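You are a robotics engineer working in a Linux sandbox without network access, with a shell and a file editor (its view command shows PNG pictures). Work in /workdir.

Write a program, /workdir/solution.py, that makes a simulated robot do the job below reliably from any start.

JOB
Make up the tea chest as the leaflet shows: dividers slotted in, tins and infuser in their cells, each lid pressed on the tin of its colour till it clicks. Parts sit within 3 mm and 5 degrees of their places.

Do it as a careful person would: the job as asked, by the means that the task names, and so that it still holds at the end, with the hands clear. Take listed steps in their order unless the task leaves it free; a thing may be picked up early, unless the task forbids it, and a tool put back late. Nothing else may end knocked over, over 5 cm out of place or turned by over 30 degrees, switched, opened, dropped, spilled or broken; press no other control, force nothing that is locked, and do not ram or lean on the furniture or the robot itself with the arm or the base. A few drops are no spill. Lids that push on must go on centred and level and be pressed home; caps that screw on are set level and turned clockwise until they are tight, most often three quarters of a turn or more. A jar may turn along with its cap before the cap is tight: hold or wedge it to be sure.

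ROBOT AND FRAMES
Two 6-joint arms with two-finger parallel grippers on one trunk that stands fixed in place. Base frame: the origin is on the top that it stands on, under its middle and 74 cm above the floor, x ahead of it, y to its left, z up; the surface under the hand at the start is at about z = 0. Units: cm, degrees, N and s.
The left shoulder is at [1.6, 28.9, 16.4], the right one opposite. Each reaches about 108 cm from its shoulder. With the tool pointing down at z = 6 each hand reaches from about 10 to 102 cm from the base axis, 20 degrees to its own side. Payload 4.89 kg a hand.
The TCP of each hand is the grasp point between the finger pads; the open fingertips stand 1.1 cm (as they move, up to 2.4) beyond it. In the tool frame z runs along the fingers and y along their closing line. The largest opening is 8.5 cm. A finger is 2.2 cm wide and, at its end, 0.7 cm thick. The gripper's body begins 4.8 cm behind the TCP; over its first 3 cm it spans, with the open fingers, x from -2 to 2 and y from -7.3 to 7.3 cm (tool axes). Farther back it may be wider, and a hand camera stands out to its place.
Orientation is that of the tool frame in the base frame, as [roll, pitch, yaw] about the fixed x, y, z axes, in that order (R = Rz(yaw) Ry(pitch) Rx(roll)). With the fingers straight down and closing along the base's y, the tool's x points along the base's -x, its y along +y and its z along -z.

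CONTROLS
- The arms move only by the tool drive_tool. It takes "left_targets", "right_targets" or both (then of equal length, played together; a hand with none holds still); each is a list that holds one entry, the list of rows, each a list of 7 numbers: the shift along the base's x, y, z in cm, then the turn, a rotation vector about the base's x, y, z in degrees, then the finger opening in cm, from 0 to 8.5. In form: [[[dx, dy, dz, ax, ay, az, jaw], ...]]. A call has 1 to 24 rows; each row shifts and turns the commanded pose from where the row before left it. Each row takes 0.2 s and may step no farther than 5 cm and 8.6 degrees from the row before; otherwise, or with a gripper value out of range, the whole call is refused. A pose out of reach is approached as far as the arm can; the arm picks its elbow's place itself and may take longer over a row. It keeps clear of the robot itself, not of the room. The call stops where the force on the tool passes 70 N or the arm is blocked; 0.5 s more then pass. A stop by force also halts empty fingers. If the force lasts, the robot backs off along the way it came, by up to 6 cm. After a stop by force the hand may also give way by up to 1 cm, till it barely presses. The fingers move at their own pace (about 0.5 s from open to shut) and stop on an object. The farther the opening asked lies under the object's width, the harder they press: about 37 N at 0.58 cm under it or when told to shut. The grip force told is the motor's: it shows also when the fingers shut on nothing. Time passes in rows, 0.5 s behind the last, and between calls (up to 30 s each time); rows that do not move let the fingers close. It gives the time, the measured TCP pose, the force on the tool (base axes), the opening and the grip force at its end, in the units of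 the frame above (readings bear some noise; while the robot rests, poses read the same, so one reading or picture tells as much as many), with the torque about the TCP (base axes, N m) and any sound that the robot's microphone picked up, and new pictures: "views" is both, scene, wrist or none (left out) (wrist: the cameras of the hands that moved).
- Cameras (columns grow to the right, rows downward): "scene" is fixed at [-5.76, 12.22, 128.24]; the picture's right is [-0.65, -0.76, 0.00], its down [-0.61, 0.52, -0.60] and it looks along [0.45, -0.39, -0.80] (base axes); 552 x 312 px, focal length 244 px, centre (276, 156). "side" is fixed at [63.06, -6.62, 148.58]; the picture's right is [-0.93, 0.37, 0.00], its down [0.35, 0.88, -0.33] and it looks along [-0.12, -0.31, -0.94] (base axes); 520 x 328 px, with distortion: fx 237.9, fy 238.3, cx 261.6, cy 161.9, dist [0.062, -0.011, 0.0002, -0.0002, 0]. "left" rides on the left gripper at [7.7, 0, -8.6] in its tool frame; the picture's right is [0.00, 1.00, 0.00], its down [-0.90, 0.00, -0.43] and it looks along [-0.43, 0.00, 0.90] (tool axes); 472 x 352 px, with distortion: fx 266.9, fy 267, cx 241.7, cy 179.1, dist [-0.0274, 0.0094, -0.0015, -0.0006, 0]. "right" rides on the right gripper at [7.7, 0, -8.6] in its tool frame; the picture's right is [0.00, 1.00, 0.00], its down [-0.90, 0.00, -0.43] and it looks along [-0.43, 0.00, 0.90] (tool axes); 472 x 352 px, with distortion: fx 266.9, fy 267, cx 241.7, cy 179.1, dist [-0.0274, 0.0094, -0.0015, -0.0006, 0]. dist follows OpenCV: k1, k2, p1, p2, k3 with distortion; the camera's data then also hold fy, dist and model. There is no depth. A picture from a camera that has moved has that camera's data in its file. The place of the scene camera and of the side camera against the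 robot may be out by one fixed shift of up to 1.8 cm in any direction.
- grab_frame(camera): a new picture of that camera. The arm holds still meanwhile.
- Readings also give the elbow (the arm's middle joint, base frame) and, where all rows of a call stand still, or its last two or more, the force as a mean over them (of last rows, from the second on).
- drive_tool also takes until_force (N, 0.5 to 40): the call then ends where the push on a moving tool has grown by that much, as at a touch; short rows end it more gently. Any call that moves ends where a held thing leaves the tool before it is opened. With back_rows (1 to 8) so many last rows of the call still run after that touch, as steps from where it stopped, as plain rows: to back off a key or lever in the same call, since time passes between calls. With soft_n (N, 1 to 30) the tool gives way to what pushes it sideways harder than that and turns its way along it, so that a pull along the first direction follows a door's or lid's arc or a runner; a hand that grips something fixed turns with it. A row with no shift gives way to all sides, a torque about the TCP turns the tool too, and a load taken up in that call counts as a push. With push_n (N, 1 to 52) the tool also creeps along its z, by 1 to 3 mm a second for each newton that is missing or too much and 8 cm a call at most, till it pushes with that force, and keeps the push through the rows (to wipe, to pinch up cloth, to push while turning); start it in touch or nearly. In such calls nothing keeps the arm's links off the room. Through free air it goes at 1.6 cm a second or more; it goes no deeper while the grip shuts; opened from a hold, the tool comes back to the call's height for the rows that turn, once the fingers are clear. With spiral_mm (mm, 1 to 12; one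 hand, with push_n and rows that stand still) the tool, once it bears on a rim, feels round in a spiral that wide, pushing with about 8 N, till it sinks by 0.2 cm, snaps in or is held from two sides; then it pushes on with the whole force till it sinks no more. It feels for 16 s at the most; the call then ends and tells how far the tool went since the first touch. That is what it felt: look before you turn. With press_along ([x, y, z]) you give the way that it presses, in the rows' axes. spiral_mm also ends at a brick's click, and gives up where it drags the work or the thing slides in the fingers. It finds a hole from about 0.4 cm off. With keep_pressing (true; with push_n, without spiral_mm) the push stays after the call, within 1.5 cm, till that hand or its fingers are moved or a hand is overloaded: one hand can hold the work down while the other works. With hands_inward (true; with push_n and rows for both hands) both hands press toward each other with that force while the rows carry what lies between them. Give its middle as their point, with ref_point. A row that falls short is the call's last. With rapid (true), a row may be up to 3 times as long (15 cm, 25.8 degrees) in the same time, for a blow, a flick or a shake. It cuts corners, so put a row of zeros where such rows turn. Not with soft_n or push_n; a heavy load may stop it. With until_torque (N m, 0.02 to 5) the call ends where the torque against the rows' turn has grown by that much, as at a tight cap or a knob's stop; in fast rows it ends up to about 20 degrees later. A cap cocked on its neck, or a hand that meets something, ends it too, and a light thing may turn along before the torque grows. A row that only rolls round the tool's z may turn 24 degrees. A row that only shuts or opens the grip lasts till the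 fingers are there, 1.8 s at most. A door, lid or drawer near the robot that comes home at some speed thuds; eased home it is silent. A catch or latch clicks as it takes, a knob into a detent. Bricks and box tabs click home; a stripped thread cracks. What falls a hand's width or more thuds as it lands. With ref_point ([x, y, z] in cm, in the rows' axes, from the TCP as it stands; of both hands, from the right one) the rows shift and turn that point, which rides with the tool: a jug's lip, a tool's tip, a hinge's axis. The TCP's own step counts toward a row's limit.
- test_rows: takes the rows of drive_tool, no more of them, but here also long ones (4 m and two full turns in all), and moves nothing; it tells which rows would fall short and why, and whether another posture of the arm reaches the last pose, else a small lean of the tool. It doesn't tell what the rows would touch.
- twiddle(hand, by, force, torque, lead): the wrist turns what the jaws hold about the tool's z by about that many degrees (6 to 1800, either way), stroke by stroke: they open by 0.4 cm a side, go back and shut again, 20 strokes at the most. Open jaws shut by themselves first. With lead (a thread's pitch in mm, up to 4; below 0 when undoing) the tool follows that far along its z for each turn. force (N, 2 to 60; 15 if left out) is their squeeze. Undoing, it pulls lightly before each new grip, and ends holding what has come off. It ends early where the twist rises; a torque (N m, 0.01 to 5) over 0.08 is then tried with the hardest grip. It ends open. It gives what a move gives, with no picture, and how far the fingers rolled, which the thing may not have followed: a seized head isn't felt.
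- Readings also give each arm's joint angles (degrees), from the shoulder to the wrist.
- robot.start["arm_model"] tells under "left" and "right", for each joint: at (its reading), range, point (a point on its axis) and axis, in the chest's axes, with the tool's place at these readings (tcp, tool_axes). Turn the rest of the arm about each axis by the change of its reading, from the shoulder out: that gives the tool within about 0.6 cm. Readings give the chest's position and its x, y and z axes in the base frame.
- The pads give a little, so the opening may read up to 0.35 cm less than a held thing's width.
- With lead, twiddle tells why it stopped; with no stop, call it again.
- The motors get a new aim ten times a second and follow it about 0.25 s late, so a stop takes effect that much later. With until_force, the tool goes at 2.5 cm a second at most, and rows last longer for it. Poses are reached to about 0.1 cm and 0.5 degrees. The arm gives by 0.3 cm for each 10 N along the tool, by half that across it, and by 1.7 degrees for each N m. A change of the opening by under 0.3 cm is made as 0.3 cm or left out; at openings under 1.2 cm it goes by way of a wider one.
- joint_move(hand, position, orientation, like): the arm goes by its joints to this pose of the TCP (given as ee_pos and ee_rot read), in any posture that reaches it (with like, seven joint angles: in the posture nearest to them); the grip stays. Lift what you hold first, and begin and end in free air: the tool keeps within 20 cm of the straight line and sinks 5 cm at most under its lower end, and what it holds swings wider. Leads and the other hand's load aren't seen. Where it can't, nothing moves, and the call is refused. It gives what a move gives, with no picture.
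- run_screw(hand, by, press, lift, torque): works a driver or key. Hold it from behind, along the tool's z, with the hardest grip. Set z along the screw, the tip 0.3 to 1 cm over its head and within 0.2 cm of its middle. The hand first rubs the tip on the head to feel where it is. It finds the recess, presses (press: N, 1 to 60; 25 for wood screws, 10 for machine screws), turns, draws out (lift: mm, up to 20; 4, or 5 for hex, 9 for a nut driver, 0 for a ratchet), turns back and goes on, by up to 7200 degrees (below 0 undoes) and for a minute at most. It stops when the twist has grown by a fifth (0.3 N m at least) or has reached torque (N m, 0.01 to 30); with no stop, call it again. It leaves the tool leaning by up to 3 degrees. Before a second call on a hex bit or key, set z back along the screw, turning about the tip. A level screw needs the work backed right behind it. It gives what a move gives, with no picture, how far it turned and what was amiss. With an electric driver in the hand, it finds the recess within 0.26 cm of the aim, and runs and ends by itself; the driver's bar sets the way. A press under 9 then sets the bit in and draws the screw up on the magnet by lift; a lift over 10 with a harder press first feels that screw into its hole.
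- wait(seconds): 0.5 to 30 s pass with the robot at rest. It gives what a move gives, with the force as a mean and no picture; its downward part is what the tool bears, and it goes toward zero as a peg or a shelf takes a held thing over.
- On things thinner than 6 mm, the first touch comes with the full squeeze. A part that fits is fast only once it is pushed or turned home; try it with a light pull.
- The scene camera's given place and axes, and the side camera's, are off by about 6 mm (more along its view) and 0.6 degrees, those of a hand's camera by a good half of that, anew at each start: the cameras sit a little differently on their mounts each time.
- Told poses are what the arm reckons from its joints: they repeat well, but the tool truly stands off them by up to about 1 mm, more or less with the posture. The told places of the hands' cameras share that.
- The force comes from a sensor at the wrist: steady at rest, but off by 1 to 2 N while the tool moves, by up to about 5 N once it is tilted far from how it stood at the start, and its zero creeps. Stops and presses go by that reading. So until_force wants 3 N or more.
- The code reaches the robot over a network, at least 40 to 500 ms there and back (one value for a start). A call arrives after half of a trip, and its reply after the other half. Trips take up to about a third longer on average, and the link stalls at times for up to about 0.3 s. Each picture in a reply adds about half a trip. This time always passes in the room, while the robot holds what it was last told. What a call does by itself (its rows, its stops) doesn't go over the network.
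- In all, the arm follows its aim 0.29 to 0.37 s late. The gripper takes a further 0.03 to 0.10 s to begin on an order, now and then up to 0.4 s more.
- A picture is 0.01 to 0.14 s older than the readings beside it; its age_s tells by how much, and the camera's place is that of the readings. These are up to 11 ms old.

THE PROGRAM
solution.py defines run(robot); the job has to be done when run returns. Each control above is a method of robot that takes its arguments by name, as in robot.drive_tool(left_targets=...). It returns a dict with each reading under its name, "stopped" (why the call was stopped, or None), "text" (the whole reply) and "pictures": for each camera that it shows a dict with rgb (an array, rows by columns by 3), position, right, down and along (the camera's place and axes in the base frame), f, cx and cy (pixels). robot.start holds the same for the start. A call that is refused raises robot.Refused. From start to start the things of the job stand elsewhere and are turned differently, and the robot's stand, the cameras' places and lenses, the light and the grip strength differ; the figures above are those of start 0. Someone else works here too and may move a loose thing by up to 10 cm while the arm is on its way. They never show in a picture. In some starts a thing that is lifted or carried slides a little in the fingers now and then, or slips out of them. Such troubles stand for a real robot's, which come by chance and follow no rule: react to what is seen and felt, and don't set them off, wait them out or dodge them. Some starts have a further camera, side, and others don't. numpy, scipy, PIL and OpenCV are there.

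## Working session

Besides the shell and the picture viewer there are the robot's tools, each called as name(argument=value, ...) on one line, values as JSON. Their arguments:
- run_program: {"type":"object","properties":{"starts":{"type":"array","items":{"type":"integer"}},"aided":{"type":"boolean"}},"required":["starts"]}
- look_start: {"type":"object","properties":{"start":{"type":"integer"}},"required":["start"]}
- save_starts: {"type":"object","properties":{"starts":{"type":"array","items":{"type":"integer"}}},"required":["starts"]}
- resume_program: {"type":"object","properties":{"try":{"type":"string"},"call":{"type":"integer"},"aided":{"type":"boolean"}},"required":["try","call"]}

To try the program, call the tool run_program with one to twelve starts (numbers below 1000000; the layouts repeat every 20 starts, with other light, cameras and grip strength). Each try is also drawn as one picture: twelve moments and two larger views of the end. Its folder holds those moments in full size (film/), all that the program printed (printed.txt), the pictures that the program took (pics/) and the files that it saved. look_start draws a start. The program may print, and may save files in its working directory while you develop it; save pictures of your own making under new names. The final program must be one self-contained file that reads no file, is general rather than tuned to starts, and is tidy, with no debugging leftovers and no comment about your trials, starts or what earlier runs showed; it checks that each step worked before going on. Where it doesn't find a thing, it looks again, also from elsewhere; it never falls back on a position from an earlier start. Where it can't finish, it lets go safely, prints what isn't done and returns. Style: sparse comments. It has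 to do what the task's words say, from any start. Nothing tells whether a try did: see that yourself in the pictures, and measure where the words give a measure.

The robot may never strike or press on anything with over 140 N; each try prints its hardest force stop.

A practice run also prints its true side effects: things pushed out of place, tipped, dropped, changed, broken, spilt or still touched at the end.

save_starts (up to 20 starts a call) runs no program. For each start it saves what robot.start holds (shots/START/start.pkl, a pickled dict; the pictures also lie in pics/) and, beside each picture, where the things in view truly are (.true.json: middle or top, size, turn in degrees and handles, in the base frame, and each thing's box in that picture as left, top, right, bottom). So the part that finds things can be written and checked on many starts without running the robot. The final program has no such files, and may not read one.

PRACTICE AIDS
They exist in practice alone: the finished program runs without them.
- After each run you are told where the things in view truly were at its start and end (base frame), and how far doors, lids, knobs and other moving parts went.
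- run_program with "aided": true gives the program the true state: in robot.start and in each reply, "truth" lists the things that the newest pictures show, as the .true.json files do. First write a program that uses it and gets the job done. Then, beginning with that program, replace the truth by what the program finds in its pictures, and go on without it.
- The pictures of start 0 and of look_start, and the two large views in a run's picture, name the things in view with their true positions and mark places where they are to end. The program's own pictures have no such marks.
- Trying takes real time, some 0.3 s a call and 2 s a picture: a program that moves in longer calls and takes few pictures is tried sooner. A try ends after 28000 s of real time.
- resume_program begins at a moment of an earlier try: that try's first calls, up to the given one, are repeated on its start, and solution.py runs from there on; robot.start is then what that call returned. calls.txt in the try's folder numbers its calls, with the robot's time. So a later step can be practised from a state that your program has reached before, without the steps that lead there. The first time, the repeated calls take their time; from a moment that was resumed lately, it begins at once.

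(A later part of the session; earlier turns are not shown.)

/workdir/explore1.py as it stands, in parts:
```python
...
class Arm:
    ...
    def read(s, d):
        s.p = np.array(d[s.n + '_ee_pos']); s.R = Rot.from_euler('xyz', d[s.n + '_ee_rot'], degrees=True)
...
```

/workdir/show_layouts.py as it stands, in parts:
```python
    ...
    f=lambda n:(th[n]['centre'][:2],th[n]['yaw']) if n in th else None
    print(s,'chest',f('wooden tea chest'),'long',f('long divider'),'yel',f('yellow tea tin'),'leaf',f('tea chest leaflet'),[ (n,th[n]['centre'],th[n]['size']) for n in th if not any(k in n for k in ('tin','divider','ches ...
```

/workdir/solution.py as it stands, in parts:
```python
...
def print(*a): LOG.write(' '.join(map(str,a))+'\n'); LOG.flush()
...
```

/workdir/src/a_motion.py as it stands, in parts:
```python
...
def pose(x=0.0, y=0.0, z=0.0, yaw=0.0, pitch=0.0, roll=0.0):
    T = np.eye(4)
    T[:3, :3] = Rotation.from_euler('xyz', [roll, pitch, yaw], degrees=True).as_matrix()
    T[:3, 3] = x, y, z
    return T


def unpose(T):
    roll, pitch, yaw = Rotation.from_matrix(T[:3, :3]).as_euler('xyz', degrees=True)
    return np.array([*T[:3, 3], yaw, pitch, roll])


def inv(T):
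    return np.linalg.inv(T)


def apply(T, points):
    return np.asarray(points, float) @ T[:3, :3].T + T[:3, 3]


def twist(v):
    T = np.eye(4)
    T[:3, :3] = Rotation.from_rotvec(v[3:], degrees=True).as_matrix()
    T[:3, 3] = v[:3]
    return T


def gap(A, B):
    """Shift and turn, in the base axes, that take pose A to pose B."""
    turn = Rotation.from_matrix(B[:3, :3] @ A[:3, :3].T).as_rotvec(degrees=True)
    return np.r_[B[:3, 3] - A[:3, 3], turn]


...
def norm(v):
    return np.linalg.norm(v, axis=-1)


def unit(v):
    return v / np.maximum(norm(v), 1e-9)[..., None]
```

```bash
cd /workdir; cat > src/b_shapes.py <<'E'


# Shapes: each has its origin in the middle of its underside, z up.

def block(x0, x1, y0, y1, z0, z1):
    return np.vstack([np.eye(3), -np.eye(3)]), np.array([x1, y1, z1, -x0, -y0, -z0], float)


def drum(r, z0, z1):
    a = np.radians(np.arange(0, 360, 15))
    sides = np.c_[np.cos(a), np.sin(a), 0 * a]
    return np.vstack([sides, [0, 0, 1], [0, 0, -1]]), np.r_[np.full(len(a), r * 0.991), z1, -z0]


def crosses(solid, points, eye, grow):
    """Which lines of sight from the points to the eye pass through the solid."""
    A, b = solid
    room, rate = b + grow - points @ A.T, (eye - points) @ A.T
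    t = room / np.where(np.abs(rate) < 1e-9, 1e-9, rate)
    first = np.where(rate <= -1e-9, t, 0).max(1)
    last = np.where(rate > -1e-9, t, 1).min(1)
    return first < last


def line(a, b, weight=1.0, trim=0.12, step=0.25):
    """Edge samples, one per row: point, tangent, weight."""
    a, b = np.array(a, float), np.array(b, float)
    length, t = norm(b - a), unit(b - a)
    n = max(2, int((length - 2 * trim) / step) + 1)
    s = np.linspace(trim, length - trim, n)[:, None]
    return np.c_[a + s * t, np.tile(t, (n, 1)), np.full(n, weight)]


def path(corners, z, closed=False, **kw):
    ends = list(corners) + list(corners[:1] if closed else [])
    return np.vstack([line((*a, z), (*b, z), **kw) for a, b in zip(ends, ends[1:])])


def rectangle(hx, hy, z, **kw):
    return path([(hx, hy), (-hx, hy), (-hx, -hy), (hx, -hy)], z, True, **kw)


def ring(r, z, weight=1.0, n=60):
    a = np.linspace(0, 2 * np.pi, n, endpoint=False)
    return np.c_[r * np.cos(a), r * np.sin(a), np.full(n, z), -np.sin(a), np.cos(a), 0 * a, np.full(n, weight)]


def rounded(edges, radius, eye, middle, side=1):
    """Outline of round edges whose cores are given, on the side away from the middle."""
    P = edges[:, :3]
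    out = unit(np.cross(edges[:, 3:6], P - eye))
    out *= side * np.sign(((P - middle) * out).sum(1))[:, None]
    return np.c_[P + radius * out, edges[:, 3:]]


def flanks(r, z0, z1, eye, weight=1.0):
    far = norm(eye[:2])
    if far < 1.2 * r:
        return np.zeros((0, 7))
    angles = math.atan2(eye[1], eye[0]) + np.array([-1, 1]) * math.acos(r / far)
    return np.vstack([line((r * math.cos(a), r * math.sin(a), z0), (r * math.cos(a), r * math.sin(a), z1), weight)
                      for a in angles])


QUADRANTS = ((1, 1), (-1, 1), (-1, -1), (1, -1))
PITCH, FLOOR, RIM = 6.1, 0.8, 4.8


class Chest:
    half, period = np.array([9.8, 6.75, RIM / 2]), 180
    inner, groove = (8.9, 5.85), (0.3, 0.4)

    def __init__(self):
        (X, Y, _), (x, y) = self.half, self.inner
        self.solids = [block(-X, X, -Y, Y, 0, FLOOR), block(x, X, -Y, Y, 0, RIM), block(-X, -x, -Y, Y, 0, RIM),
                       block(-X, X, y, Y, 0, RIM), block(-X, X, -Y, -y, 0, RIM)]

    def edges(self, eye):
        (X, Y, _), (x, y), (w, d) = self.half, self.inner, self.groove
        rows = [rectangle(X, Y, RIM)]
        for sx, sy in QUADRANTS:
            c = PITCH / 2
            rows += [path([(sx * x, sy * w), (sx * x, sy * y), (sx * (c + w), sy * y)], RIM, trim=0.25),
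                     line((sx * (c - w), sy * y, RIM), (0, sy * y, RIM), trim=0.2),
                     line((sx * X, sy * Y, 0.3), (sx * X, sy * Y, RIM), 0.5, trim=0.3)]
        return np.vstack(rows)


class Divider:
    period = 180

    def __init__(self, length, notches):
        self.half, self.notches = np.array([length / 2, 0.25, 2.0]), notches
        self.solids = [block(-length / 2, length / 2, -0.25, 0.25, 0, 4)]

    def edges(self, eye):
        X, Y, _ = self.half
        stops = [-X] + [c + s * 0.3 for c in self.notches for s in (-1, 1)] + [X]
        rows = []
        for a, b in zip(stops[::2], stops[1::2]):
            rows += [line((a, y, 4), (b, y, 4), trim=0.2) for y in (-Y, Y)]
            rows += [line((x, -Y, 4), (x, Y, 4), 3.0, trim=0.18, step=0.06) for x in (a, b)]
        rows += [line((sx * X, sy * Y, 1.4), (sx * X, sy * Y, 4), 0.5, trim=0.3) for sx, sy in QUADRANTS]
        return np.vstack(rows)


class Tin:
    half, period = np.array([2.65, 2.65, 3.75]), 90
    shoulder, corner, neck, bead = 6.6, 0.15, 1.7, 0.1

    def __init__(self):
        h = self.half[0]
        self.solids = [block(-h + 0.05, h - 0.05, -h + 0.05, h - 0.05, 0.05, self.shoulder - 0.05), drum(self.neck, 0, 7.3)]

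    def edges(self, eye):
        r = self.corner
        h, top = self.half[0] - r, self.shoulder - r
        box = [rectangle(h, h, top, trim=0.3), rectangle(h, h, r, trim=0.3, weight=0.3)]
        box += [line((sx * h, sy * h, r), (sx * h, sy * h, top), trim=0.3) for sx, sy in QUADRANTS]
        box = rounded(np.vstack(box), r, eye, np.array([0, 0, self.shoulder / 2]))
        mouth = ring(self.neck, 7.5 - self.bead, 0.5)
        middle = np.array([0, 0, 7.5 - self.bead])
        return np.vstack([box, rounded(mouth, self.bead, eye, middle), rounded(mouth, self.bead, eye, middle, -1)])


class Lid:
    half, period = np.array([2.05, 2.05, 0.75]), None
    corner, brim = 0.1, 1.4

    def __init__(self):
        self.solids = [drum(self.half[0] - 0.03, 0.03, self.brim - 0.03)]

    def edges(self, eye):
        R, r = self.half[0], self.corner
        rims = np.vstack([ring(R - r, self.brim - r), ring(R - r, r)])
        return np.vstack([rounded(rims, r, eye, np.array([0, 0, self.brim / 2])), flanks(R, r, self.brim - r, eye)])


class Infuser:
    half, period = np.array([2.65, 2.65, 3.5]), None
    body, bead = 2.5, 0.12

    def __init__(self):
        self.solids = [drum(self.body, 0, 6.8)]

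    def edges(self, eye):
        r = self.bead
        mouth, middle = ring(self.half[0] - r, 7 - r), np.array([0, 0, 7 - r])
        return np.vstack([rounded(mouth, r, eye, middle), ring(self.body, 0, 0.5), flanks(self.body, 0.2, 5.6, eye)])
E
cat > src/c_vision.py <<'E'


# Vision

MOUNT = pose(7.69, 0, -8.62, 90, 0, -25.5)


def tip_reach(jaw):
    """How far the fingertips stand beyond the TCP at this opening."""
    return float(np.interp(jaw, [0, 2, 4.1, 5.3, 7, 8.5], [2.4, 2.42, 2.23, 2.02, 1.63, 1.08]))


def finger_hulls(jaw):
    """Corner points, in the tool frame, of the convex pieces of both fingers."""
    w, tip = jaw / 2, tip_reach(jaw)
    pieces = [(1.12, [(w, tip), (w + 0.75, tip), (w + 0.75, tip - 3.9), (w, tip - 3.9)]),
              (1.12, [(w + 0.7, tip - 1.0), (w + 1.5, tip - 2.8), (w + 1.5, tip - 3.9), (w + 0.7, tip - 3.9)]),
              (1.95, [(w + 0.1, tip - 3.9), (w + 1.7, tip - 3.6), (w + 3.3, tip - 5.2), (w + 3.3, tip - 6.5),
                      (w - 0.2, tip - 6.5)])]
    return [np.array([(sx * half, sy * y, z) for y, z in outline for sx in (-1, 1)])
            for half, outline in pieces for sy in (-1, 1)]


def lookup(image, uv):
    flat = uv.reshape(len(uv), -1, 2).astype(np.float32)
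    out = cv2.remap(image, flat[..., 0], flat[..., 1], cv2.INTER_LINEAR, borderMode=cv2.BORDER_CONSTANT)
    return out.reshape(uv.shape[:-1] + image.shape[2:])


class View:
    """A hand camera's picture, with the pose and opening of the hand that took it."""

    def __init__(self, arm, picture, tool, jaw):
        self.arm, self.tool = arm, tool
        self.focal = np.array([picture['f'], picture.get('fy', picture['f'])])
        self.centre = np.array([picture['cx'], picture['cy']])
        self.dist = np.array(picture.get('dist', np.zeros(5)), float)
        self.rgb = cv2.GaussianBlur(picture['rgb'].astype(np.float32), (0, 0), 0.7)
        free = np.zeros(self.rgb.shape[:2], np.uint8)
        free[1:-1, 1:-1] = 1
        for hull in finger_hulls(jaw):
            uv = self.pixels(apply(inv(arm.mount), hull))
            cv2.fillConvexPoly(free, cv2.convexHull(np.round(uv).astype(np.int32)), 0)
        self.room = cv2.distanceTransform(free, cv2.DIST_L2, 3)

    @property
    def camera(self):
        return self.tool @ self.arm.mount

    def pixels(self, points):
        xy = np.clip(points[..., :2] / np.maximum(points[..., 2:], 0.5), -2, 2)
        x, y, r = xy[..., 0], xy[..., 1], (xy ** 2).sum(-1)
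        k1, k2, p1, p2, k3 = self.dist
        g = 1 + r * (k1 + r * (k2 + r * k3))
        bent = np.stack([x * g + 2 * p1 * x * y + p2 * (r + 2 * x * x), y * g + p1 * (r + 2 * y * y) + 2 * p2 * x * y], -1)
        return bent * self.focal + self.centre

    def project(self, points):
        return self.pixels(apply(inv(self.camera), points))

    def hidden(self, points, others, grow=0.15):
        out = np.zeros(len(points), bool)
        for shape, T in others:
            local, eye = apply(inv(T), points), apply(inv(T), self.camera[:3, 3])
            for solid in shape.solids:
                out |= crosses(solid, local, eye, grow)
        return out

    def edges(self, shape, T, others):
        """The shape's edge samples that this picture should show: points, pixels, normals, weights."""
        rows = shape.edges(apply(inv(T), self.camera[:3, 3]))
        P = apply(T, rows[:, :3])
        uv = self.project(P)
        along = self.project(apply(T, rows[:, :3] + 0.01 * rows[:, 3:6])) - uv
        length = norm(along) * norm(P - self.camera[:3, 3]) / (0.01 * self.focal[0])
        keep = (lookup(self.room, uv) > 5) & (length > 0.25)
        keep &= ~self.hidden(P, [(shape, T)], -0.012) & ~self.hidden(P, others)
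        normal = unit(along)[:, ::-1] * [1, -1]
        return rows[keep, :3], uv[keep], normal[keep], (rows[:, 6] * np.minimum(length, 1))[keep]

    def steps(self, uv, normal, reach):
        """Offset and strength of the likeliest brightness or colour step across each sample."""
        s = np.arange(-reach - 1.5, reach + 1.6, 0.5)
        side = np.array([-1.5, 0, 1.5])[:, None] * (normal[:, None, ::-1] * [1, -1])
        grid = uv[:, None, None] + s[:, None, None] * normal[:, None, None] + side[:, None]
        profile = lookup(self.rgb, grid).mean(2)
        slope = norm(profile[:, 2:] - profile[:, :-2]) * (lookup(self.room, grid[:, 1:-1, 1]) > 2)
        a, b, c = slope[:, :-2], slope[:, 1:-1], slope[:, 2:]
        merit = np.where((b >= a) & (b > c), np.sqrt(b), 0) * np.exp(-0.7 * (s[2:-2] / reach) ** 2)
        i, k = np.arange(len(uv)), merit.argmax(1)
        a, b, c = a[i, k], b[i, k], c[i, k]
        offset = s[2:-2][k] + 0.25 * (c - a) / np.maximum(2 * b - a - c, 1e-6)
        strength = np.where(merit[i, k] > 0, b * b / (b * b + 25), 0)
        return np.clip(offset, -reach, reach), strength


RESTING = (3, 3, 0.02, 0, 0, 20)
MOUNT_PLAY = np.array([0.35, 0.35, 0.35, 0.4, 0.4, 0.4])


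def fit(views, shape, T, play=RESTING, others=(), reaches=(5, 3, 2, 2), axes=None, calibrate=False):
    """Draw the shape's edges onto those in the pictures.

    play: how far the pose may be off, along and about the axes (the base's if none are given).
    Returns the pose, the share of its visible edges that were found, and how many are visible.
    """
    frame = np.eye(4) if axes is None else axes.copy()
    frame[:3, 3] = apply(T, (0, 0, shape.half[2]))
    local, arm = inv(frame) @ T, views[0].arm
    sigma = np.r_[play, MOUNT_PLAY * calibrate].astype(float)
    if shape.period is None and axes is None:
        sigma[5] = 0
    free = np.flatnonzero(sigma)
    x = np.r_[np.zeros(6), gap(np.eye(4), inv(MOUNT) @ arm.mount)]

    def offsets(x, found):
        placed, mount = frame @ twist(x[:6]) @ local, MOUNT @ twist(x[6:])
        return np.concatenate([((v.pixels(apply(inv(v.tool @ mount) @ placed, P)) - q) * n).sum(1) for v, P, q, n in found])

    share = seen = 0.0
    for reach in reaches:
        found, weights, strengths = [], [], []
        for view in views:
            P, uv, normal, weight = view.edges(shape, T, others)
            if len(P):
                offset, strength = view.steps(uv, normal, reach)
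                found.append((view, P, uv + offset[:, None] * normal, normal))
                weights.append(weight)
                strengths.append(strength)
        if not found:
            return T, 0.0, 0.0
        weight, strength = np.concatenate(weights), np.concatenate(strengths)
        r = offsets(x, found)
        J = np.stack([(offsets(x + 1e-3 * np.eye(12)[i], found) - r) / 1e-3 for i in free], 1)
        prior, step = sigma[free] ** -2.0, np.zeros(len(free))
        for scale in np.geomspace(reach, reach / 4, 8):
            w = weight * strength / (1 + ((r + J @ step) / scale) ** 2) ** 2
            step = np.linalg.solve(J.T @ (J * w[:, None]) + np.diag(prior), -J.T @ (w * r) - prior * x[free])
        x[free] += step
        T = frame @ twist(x[:6]) @ local
        if calibrate:
            arm.mount = MOUNT @ twist(x[6:])
        seen = weight.sum()
        share = (weight * strength * np.exp(-0.5 * (r + J @ step) ** 2)).sum() / seen
    return T, share, seen
E
cat > dev.py <<'E'
import pickle, glob, sys
for f in sorted(glob.glob('/workdir/src/[a-y]_*.py')): exec(open(f).read())
np.set_printoptions(suppress=True,precision=3,linewidth=170)
class FakeArm:
    def __init__(s,n): s.name=n; s.mount=MOUNT.copy(); s.gain=np.ones(3)
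def load(path):
    o=pickle.load(open(path,'rb')); arms={n:FakeArm(n) for n in ('left','right')}
    V=[]
    for d in o:
        v=View(arms[d['arm']],d['pic'],d['tool'],d['jaw']); v.tag=d.get('tag'); v.truth=d.get('truth'); v.raw=d['pic']['rgb']; v.jaw=d['jaw']; V.append(v)
    return arms,V
def tpose(t): return pose(t['centre'][0],t['centre'][1],t['foot_top_z'][0],t['yaw'])
def truth(V,name):
    for v in V:
        for t in v.truth:
            if t['name']==name: return tpose(t)
def draw(v,items,others=(),z=3,crop=None,mask=False,gamma=1):
    im=cv2.resize(v.raw[:,:,::-1],None,fx=z,fy=z,interpolation=cv2.INTER_CUBIC)
    if gamma!=1: im=(255*(im/255.)**gamma).astype(np.uint8)
    if mask:
        m=cv2.resize((v.room>0).astype(np.uint8),None,fx=z,fy=z,interpolation=cv2.INTER_NEAREST)
        cs,_=cv2.findContours(m,cv2.RETR_LIST,cv2.CHAIN_APPROX_NONE); cv2.drawContours(im,cs,-1,(255,0,255),1)
    allu=[]
    for sh,T in items:
        P,uv,n,w=v.edges(sh,T,others); allu.append(uv)
        for p in (uv+.5)*z-.5: cv2.circle(im,(int(p[0]*16),int(p[1]*16)),16,(255,255,0),-1,cv2.LINE_AA,4)
    if crop:
        c=(v.project(apply(items[0][1],(0,0,items[0][0].half[2]*1.3)))*z).astype(int); h=crop*z
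        im=cv2.copyMakeBorder(im,2000,2000,2000,2000,0)[2000+c[1]-h:2000+c[1]+h,2000+c[0]-h:2000+c[0]+h]
    return im
def sheet(ims,cols,name='a'):
    ims=list(ims)
    while len(ims)%cols: ims.append(ims[0]*0)
    cv2.imwrite(f'/workdir/v/{name}.png',np.vstack([np.hstack(ims[i:i+cols]) for i in range(0,len(ims),cols)]))
def calib(arms,V,verbose=False):
    C=truth(V,'wooden tea chest'); out={}
    for n,a in arms.items():
        vs=[v for v in V if v.arm is a and v.tag=='chest']
        T,sh,seen=fit(vs,Chest(),C,reaches=(12,8,5,3,2,2),calibrate=True)
        out[n]=T
        if verbose:
            print(n,unpose(T),'share %.2f'%sh,gap(np.eye(4),inv(MOUNT)@a.mount))
            print('   ',np.array([gap(T,fit([v],Chest(),T,reaches=(2,2))[0])[[0,1,5]] for v in vs]).T.round(3).tolist())
    return out
E
cat > t1.py <<'E'
from dev import *
import time
for p in sorted(glob.glob('runs/00[56]*/views.pkl')):
    arms,V=load(p); print(p,unpose(truth(V,'wooden tea chest'))); t=time.time()
    C=calib(arms,V,True)
print(time.time()-t)
arms,V=load('runs/006_start9/views.pkl'); C=calib(arms,V)
sheet([draw(V[i],[(Chest(),C[V[i].arm.name])],mask=True,z=2,gamma=.6) for i in (7,13,20,21)],2)
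E
python3 t1.py
```

```text
runs/005_start0/views.pkl [36.3 -8.1  0.   0.   0.   0. ]
left [36.341 -8.103 -0.007  0.425  0.     0.   ] share 0.81 [-0.007 -0.105  0.205 -0.309  0.226  0.028]
    [[-0.013, 0.002, -0.004, -0.006, 0.022], [-0.011, -0.003, 0.003, 0.003, 0.008], [0.01, -0.032, 0.017, 0.083, -0.077]]
right [36.265 -8.104 -0.003  0.203  0.     0.   ] share 0.86 [-0.004  0.058  0.329  0.127  0.048  0.024]
    [[-0.015, 0.036, -0.003, 0.001, 0.004], [0.002, -0.027, 0.007, -0.01, 0.0], [0.067, 0.128, -0.017, 0.048, -0.044]]
runs/005_start1/views.pkl [ 32.5 -13.4   0.   17.    0.    0. ]
left [ 32.54  -13.416   0.004  17.371   0.      0.   ] share 0.82 [ 0.079  0.274  0.424  0.329 -0.178 -0.468]
    [[0.002, 0.002, 0.0, 0.004, -0.008], [0.011, -0.051, 0.006, -0.0, -0.001], [-0.088, 0.005, -0.002, 0.02, 0.014]]
right [ 32.469 -13.341  -0.003  17.178   0.      0.   ] share 0.84 [ 0.273  0.011  0.422 -0.037  0.01  -0.015]
    [[0.007, -0.004, 0.009, -0.007, -0.028], [0.023, 0.002, -0.01, -0.008, -0.004], [0.022, -0.011, 0.049, 0.014, -0.098]]
runs/005_start15/views.pkl [ 27.   -0.5   0.  -18.    0.    0. ]
left [ 27.004  -0.475  -0.009 -18.501   0.      0.   ] share 0.83 [-0.255  0.164 -0.621 -0.256  0.226  0.155]
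    [[0.006, -0.002, -0.001, 0.007, 0.004], [-0.0, -0.011, -0.002, 0.006, 0.008], [0.06, 0.116, 0.003, -0.056, -0.103]]
right [ 27.022  -0.49   -0.007 -18.291   0.      0.   ] share 0.87 [ 0.21  -0.028 -0.238 -0.349 -0.29  -0.162]
    [[-0.0, 0.019, 0.001, 0.005, -0.023], [-0.001, 0.0, -0.007, 0.007, 0.007], [0.063, -0.0, -0.007, 0.008, 0.024]]
runs/005_start4/views.pkl [ 31.6   0.2   0.  -86.    0.    0. ]
left [ 31.545   0.126  -0.028 -85.465   0.      0.   ] share 0.86 [-0.243  0.364 -0.597 -0.24   0.219 -0.166]
    [[-0.015, 0.018, -0.002, 0.012, -0.0], [0.003, -0.0, -0.007, 0.007, 0.004], [0.039, -0.042, 0.001, -0.0, -0.028]]
right [ 31.593   0.13   -0.035 -85.811   0.      0.   ] share 0.87 [ 0.2   -0.186 -0.032  0.103  0.336  0.291]
    [[0.005, -0.008, 0.009, -0.005, -0.023], [0.011, 0.011, -0.004, 0.01, 0.003], [0.025, 0.044, 0.003, -0.016, -0.036]]
runs/005_start5/views.pkl [ 32.2  -7.    0.  110.    0.    0. ]
left [ 32.201  -7.025  -0.009 110.177   0.      0.   ] share 0.79 [-0.138 -0.222 -0.677  0.029  0.239 -0.185]
    [[-0.004, -0.001, 0.012, -0.018, 0.017], [0.015, -0.036, 0.01, -0.006, -0.002], [0.004, -0.021, 0.049, -0.033, -0.055]]
right [ 32.174  -7.052  -0.012 110.144   0.      0.   ] share 0.81 [-0.153 -0.163  0.111 -0.113  0.478  0.156]
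    [[0.002, -0.009, 0.017, -0.007, -0.007], [0.048, 0.002, -0.007, 0.005, -0.004], [0.026, 0.157, -0.018, -0.003, -0.038]]
runs/005_start9/views.pkl [ 38.3   1.    0.  110.    0.    0. ]
left [ 38.254   0.958  -0.017 110.676   0.      0.   ] share 0.84 [-0.118  0.258 -0.35   0.071  0.252 -0.092]
    [[-0.004, 0.005, 0.007, 0.006, 0.0], [0.026, -0.008, -0.004, 0.0, -0.017], [0.001, 0.103, 0.03, 0.01, -0.081]]
right [ 38.184   0.989   0.    110.15    0.      0.   ] share 0.85 [ 0.017 -0.372 -0.787 -0.484 -0.194  0.442]
    [[0.009, 0.011, 0.002, -0.004, 0.015], [0.001, -0.037, -0.002, 0.012, -0.029], [0.005, -0.017, 0.024, -0.069, 0.019]]
runs/006_start0/views.pkl [36.3 -8.1  0.   0.   0.   0. ]
left [36.332 -8.114 -0.019  0.71   0.     0.   ] share 0.83 [ 0.037 -0.209  0.221 -0.487  0.126 -0.352]
    [[-0.009, -0.008, 0.027, -0.018, 0.015], [0.017, -0.016, 0.005, 0.004, -0.018], [-0.033, -0.038, 0.021, 0.042, -0.031]]
right [36.256 -8.12  -0.017  0.203  0.     0.   ] share 0.89 [ 0.119 -0.046  0.353 -0.089 -0.206  0.054]
    [[0.009, -0.006, 0.013, -0.018, 0.005], [0.005, -0.002, -0.008, 0.008, -0.002], [-0.004, 0.045, 0.028, 0.041, -0.134]]
runs/006_start13/views.pkl [31.9 -3.7  0.  25.   0.   0. ]
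left [31.883 -3.713 -0.02  24.728  0.     0.   ] share 0.80 [ 0.075  0.123 -0.004 -0.551  0.357  0.119]
    [[0.004, -0.005, 0.001, 0.012, -0.011], [0.002, -0.002, -0.004, 0.003, 0.002], [-0.054, -0.018, 0.029, 0.012, 0.055]]
right [31.833 -3.678 -0.039 25.15   0.     0.   ] share 0.82 [ 0.097  0.026  0.126 -0.25  -0.113  0.187]
    [[0.008, -0.001, 0.001, -0.013, 0.01], [-0.005, -0.001, -0.015, 0.009, -0.002], [0.027, -0.024, -0.004, -0.011, -0.054]]
runs/006_start5/views.pkl [ 32.2  -7.    0.  110.    0.    0. ]
left [ 32.215  -7.046  -0.012 109.701   0.      0.   ] share 0.81 [-0.061 -0.273 -0.659 -0.089  0.08   0.236]
    [[-0.013, 0.017, -0.003, -0.005, 0.012], [0.022, -0.023, -0.019, 0.011, 0.003], [0.064, -0.068, 0.0, 0.028, -0.13]]
right [ 32.166  -7.055  -0.03  109.749   0.      0.   ] share 0.82 [-0.08  -0.209  0.151 -0.2    0.32   0.517]
    [[0.014, -0.006, 0.01, -0.005, -0.009], [0.044, -0.012, -0.019, 0.014, -0.006], [0.101, 0.062, 0.007, -0.028, -0.074]]
runs/006_start9/views.pkl [ 38.3   1.    0.  110.    0.    0. ]
left [ 38.267   0.971  -0.007 110.351   0.      0.   ] share 0.85 [-0.02   0.188 -0.325 -0.031  0.088  0.154]
    [[0.004, -0.008, 0.031, 0.01, -0.013], [0.007, 0.006, -0.005, -0.003, -0.009], [0.056, -0.017, 0.031, 0.059, -0.047]]
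right [ 38.199   0.978  -0.034 110.356   0.      0.   ] share 0.88 [-0.074 -0.404 -0.726 -0.545 -0.04   0.283]
    [[0.004, 0.007, -0.005, 0.008, -0.013], [0.013, -0.008, -0.0, 0.003, -0.004], [0.079, 0.02, -0.036, 0.007, -0.049]]
0.4018123149871826
```

View /workdir/v/a.png

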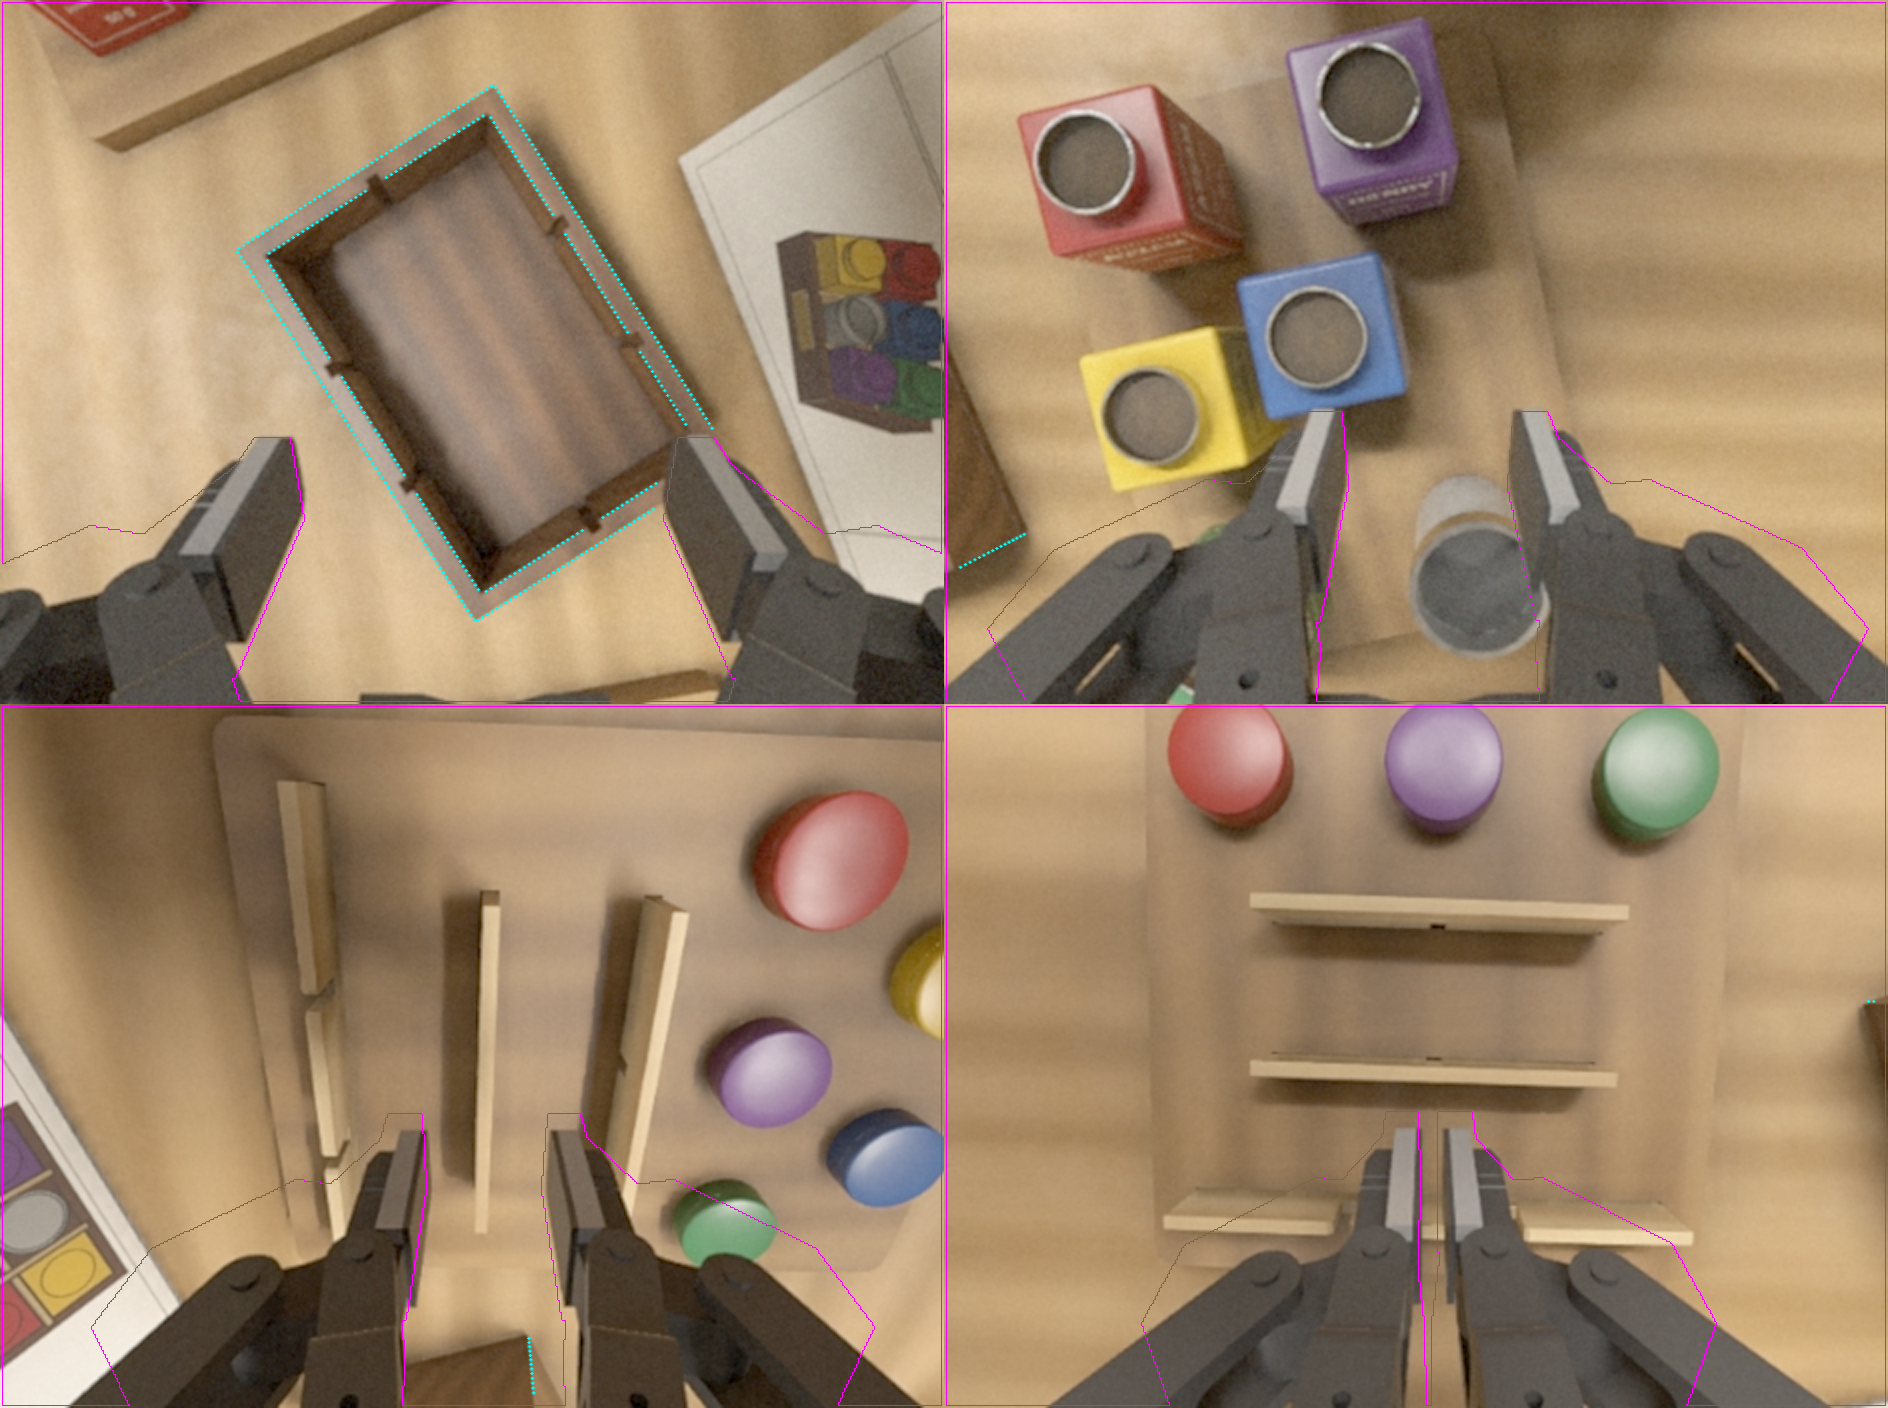

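```bash
cd /workdir; python3 - <<'E'
s=open('src/c_vision.py').read()
s=s.replace('''        free = np.zeros(self.rgb.shape[:2], np.uint8)
        free[1:-1, 1:-1] = 1
        for hull in finger_hulls(jaw):
            uv = self.pixels(apply(inv(arm.mount), hull))
''','''        self.jaw = jaw
        self.mask_fingers()

    def mask_fingers(self):
        free = np.zeros(self.rgb.shape[:2], np.uint8)
        free[1:-1, 1:-1] = 1
        for hull in finger_hulls(self.jaw):
            uv = self.pixels(apply(inv(self.arm.mount), hull))
''')
s=s.replace('''              (1.12, [(w + 0.7, tip - 1.0), (w + 1.5, tip - 2.8), (w + 1.5, tip - 3.9), (w + 0.7, tip - 3.9)]),
              (1.95, [(w + 0.1, tip - 3.9), (w + 1.7, tip - 3.6), (w + 3.3, tip - 5.2), (w + 3.3, tip - 6.5),
                      (w - 0.2, tip - 6.5)])]''','''              (0.8, [(w + 0.7, tip - 0.6), (w + 1.4, tip - 0.9), (w + 1.6, tip - 3.9), (w + 0.7, tip - 3.9)]),
              (1.4, [(w + 0.1, tip - 3.9), (w + 3.0, tip - 3.9), (6.0, -5.5), (w - 0.1, -5.5)])]''')
open('src/c_vision.py','w').write(s)
s=open('dev.py').read()
s=s.replace("vs=[v for v in V if v.arm is a and v.tag=='chest']","vs=[v for v in V if v.arm is a and v.tag in ('chest','survey')]")
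s=s.replace("        out[n]=T\n","        for v in V: v.mask_fingers()\n        T,sh,seen=fit(vs,Chest(),T,reaches=(2,2),calibrate=True)\n        out[n]=T\n")
open('dev.py','w').write(s)
E
cat > t1.py <<'E'
from dev import *
import time
for p in sorted(glob.glob('runs/00[56]*/views.pkl'),key=lambda s:s[9:]):
    if p[14:16] not in ('0/','5/','9/'): continue
    arms,V=load(p); print(p,unpose(truth(V,'wooden tea chest'))); t=time.time()
    C=calib(arms,V,True)
arms,V=load('runs/006_start9/views.pkl'); C=calib(arms,V)
ims=[]
for i,n,sh in ((11,'green tea tin',Tin()),(12,'yellow tea tin',Tin()),(13,'red tea tin',Tin()),(14,'tea infuser',Infuser()),(11,'tea infuser',Infuser()),(22,'green tin lid',Lid()),(20,'red tin lid',Lid()),(23,'purple tin lid',Lid())):
    T=truth(V,n); T,s,k=fit([V[i]],sh,T); print(n,gap(truth(V,n),T),s,k)
    ims.append(draw(V[i],[(sh,T)],z=3,crop=80,gamma=.8,mask=True))
sheet(ims,4)
E
python3 t1.py
```

```text
runs/006_start0/views.pkl [36.3 -8.1  0.   0.   0.   0. ]
left [36.337 -8.118 -0.045  0.211  0.     0.   ] share 0.83 [ 0.084 -0.123  0.227 -0.284  0.023  0.138]
    [[0.018, -0.001, 0.003, -0.007, -0.012, 0.028, -0.033, 0.0], [0.06, -0.025, -0.028, 0.018, -0.008, 0.009, 0.009, -0.014], [-0.016, 0.068, 0.125, -0.063, -0.036, 0.022, 0.028, -0.068]]
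right [36.257 -8.122 -0.043  0.31   0.     0.   ] share 0.88 [ 0.048  0.042  0.375  0.122 -0.049 -0.03 ]
    [[-0.013, 0.019, 0.012, 0.014, -0.014, 0.026, -0.02, 0.002], [0.02, -0.007, -0.019, 0.01, -0.003, 0.005, 0.007, 0.001], [0.151, -0.033, 0.043, -0.011, 0.034, 0.013, 0.036, -0.077]]
runs/005_start0/views.pkl [36.3 -8.1  0.   0.   0.   0. ]
left [36.339 -8.102 -0.015  0.297  0.     0.   ] share 0.80 [ 0.059 -0.13   0.213 -0.351  0.077  0.112]
    [[-0.12, 0.006, 0.061, -0.012, 0.006, -0.008, -0.01, 0.03], [0.204, 0.016, -0.024, -0.009, -0.002, 0.001, 0.006, 0.005], [-1.251, 0.011, 0.148, 0.011, -0.051, 0.04, 0.058, -0.057]]
right [36.266 -8.105 -0.007  0.321  0.     0.   ] share 0.86 [ 0.077  0.048  0.334  0.112 -0.118 -0.106]
    [[-0.002, -0.014, 0.016, -0.019, 0.05, -0.003, 0.006, 0.008], [0.02, 0.003, -0.014, 0.009, -0.029, 0.01, -0.01, -0.002], [0.138, 0.197, 0.005, 0.064, 0.069, -0.033, 0.04, -0.083]]
runs/006_start5/views.pkl [ 32.2  -7.    0.  110.    0.    0. ]
left [ 32.219  -7.046  -0.024 110.009   0.      0.   ] share 0.81 [-0.023 -0.208 -0.662  0.057  0.004 -0.086]
    [[-0.037, 0.019, 0.003, -0.019, 0.017, -0.004, -0.009, 0.015], [-0.021, 0.011, -0.004, 0.026, -0.019, -0.022, 0.013, -0.005], [-0.023, -0.009, -0.049, 0.046, -0.045, -0.064, 0.03, -0.083]]
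right [ 32.167  -7.051  -0.048 109.991   0.      0.   ] share 0.81 [-0.059 -0.151  0.163 -0.066  0.271  0.268]
    [[0.005, 0.001, 0.005, 0.008, -0.007, 0.024, -0.005, -0.015], [0.035, -0.018, 0.011, 0.046, -0.011, -0.026, 0.005, -0.003], [-0.017, -0.033, -0.019, 0.086, 0.06, 0.027, -0.013, -0.082]]
runs/005_start5/views.pkl [ 32.2  -7.    0.  110.    0.    0. ]
left [ 32.201  -7.026  -0.012 110.103   0.      0.   ] share 0.77 [-0.13  -0.219 -0.678  0.038  0.221 -0.114]
    [[-0.444, 0.031, -0.004, -0.003, -0.002, 0.009, -0.019, 0.016], [0.079, -0.004, -0.021, 0.015, -0.036, 0.011, -0.003, -0.003], [-2.688, 0.083, 0.228, 0.009, -0.02, 0.045, -0.041, -0.058]]
right [ 32.17   -7.048  -0.008 109.882   0.      0.   ] share 0.80 [-0.022 -0.157  0.118 -0.108  0.185  0.337]
    [[-0.038, 0.002, 0.026, 0.0, 0.001, 0.029, -0.013, -0.008], [0.015, 0.018, -0.04, 0.048, 0.002, -0.021, 0.008, 0.004], [0.207, 0.052, 0.245, 0.016, 0.1, 0.022, -0.072, -0.012]]
runs/005_start9/views.pkl [ 38.3   1.    0.  110.    0.    0. ]
left [ 38.255   0.958  -0.024 110.439   0.      0.   ] share 0.83 [-0.076  0.253 -0.346  0.071  0.157  0.105]
    [[0.011, 0.018, 0.011, -0.004, 0.005, 0.002, 0.002, 0.001], [-0.012, -0.02, -0.004, 0.026, -0.009, -0.005, 0.008, -0.019], [-0.249, 0.068, 0.008, 0.025, 0.11, 0.038, -0.019, -0.06]]
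right [ 38.185   0.986  -0.008 110.543   0.      0.   ] share 0.84 [-0.049 -0.436 -0.759 -0.609 -0.054  0.083]
    [[-0.021, 0.045, -0.051, 0.009, -0.001, -0.0, 0.005, 0.013], [0.012, 0.018, -0.074, 0.0, -0.052, 0.004, 0.01, -0.027], [0.079, 0.083, 0.139, -0.008, 0.08, 0.007, -0.112, 0.033]]
runs/006_start9/views.pkl [ 38.3   1.    0.  110.    0.    0. ]
left [ 38.268   0.971  -0.022 110.427   0.      0.   ] share 0.85 [ 0.037  0.25  -0.312  0.108 -0.03   0.076]
    [[0.005, -0.001, 0.029, -0.003, -0.007, 0.04, 0.008, -0.014], [0.004, -0.016, 0.008, 0.007, 0.01, -0.011, -0.001, -0.015], [-0.009, 0.128, -0.138, 0.035, -0.016, -0.023, 0.053, -0.06]]
right [ 38.201   0.977  -0.051 110.475   0.      0.   ] share 0.88 [-0.076 -0.358 -0.712 -0.44  -0.034  0.165]
    [[-0.02, 0.004, 0.015, 0.001, 0.003, 0.003, 0.007, -0.019], [-0.006, 0.016, -0.012, 0.016, -0.003, 0.003, -0.002, -0.002], [0.076, 0.011, -0.103, 0.081, 0.012, -0.018, 0.005, -0.064]]
green tea tin [ 0.041 -0.035 -0.004  0.     0.     1.539] 0.7514063313572504 147.92421006905258
yellow tea tin [ 0.015 -0.007 -0.003  0.     0.     0.407] 0.7224790848748459 146.12723665381094
red tea tin [-0.023 -0.037 -0.004  0.     0.    -2.217] 0.6798823169769131 186.57909951982293
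tea infuser [ 0.016  0.026 -0.001  0.     0.     0.   ] 0.798799184163953 58.01564168892216
tea infuser [-0.024  0.077  0.     0.     0.     0.   ] 0.8038062663542391 95.5799118815205
green tin lid [-0.051  0.043 -0.004  0.     0.     0.   ] 0.8220073151425031 89.27850063078655
red tin lid [-0.059  0.079 -0.001  0.     0.     0.   ] 0.6125253677605091 96.79854406111028
purple tin lid [ 0.004  0.081 -0.002  0.     0.     0.   ] 0.7337309642523508 60.0
```

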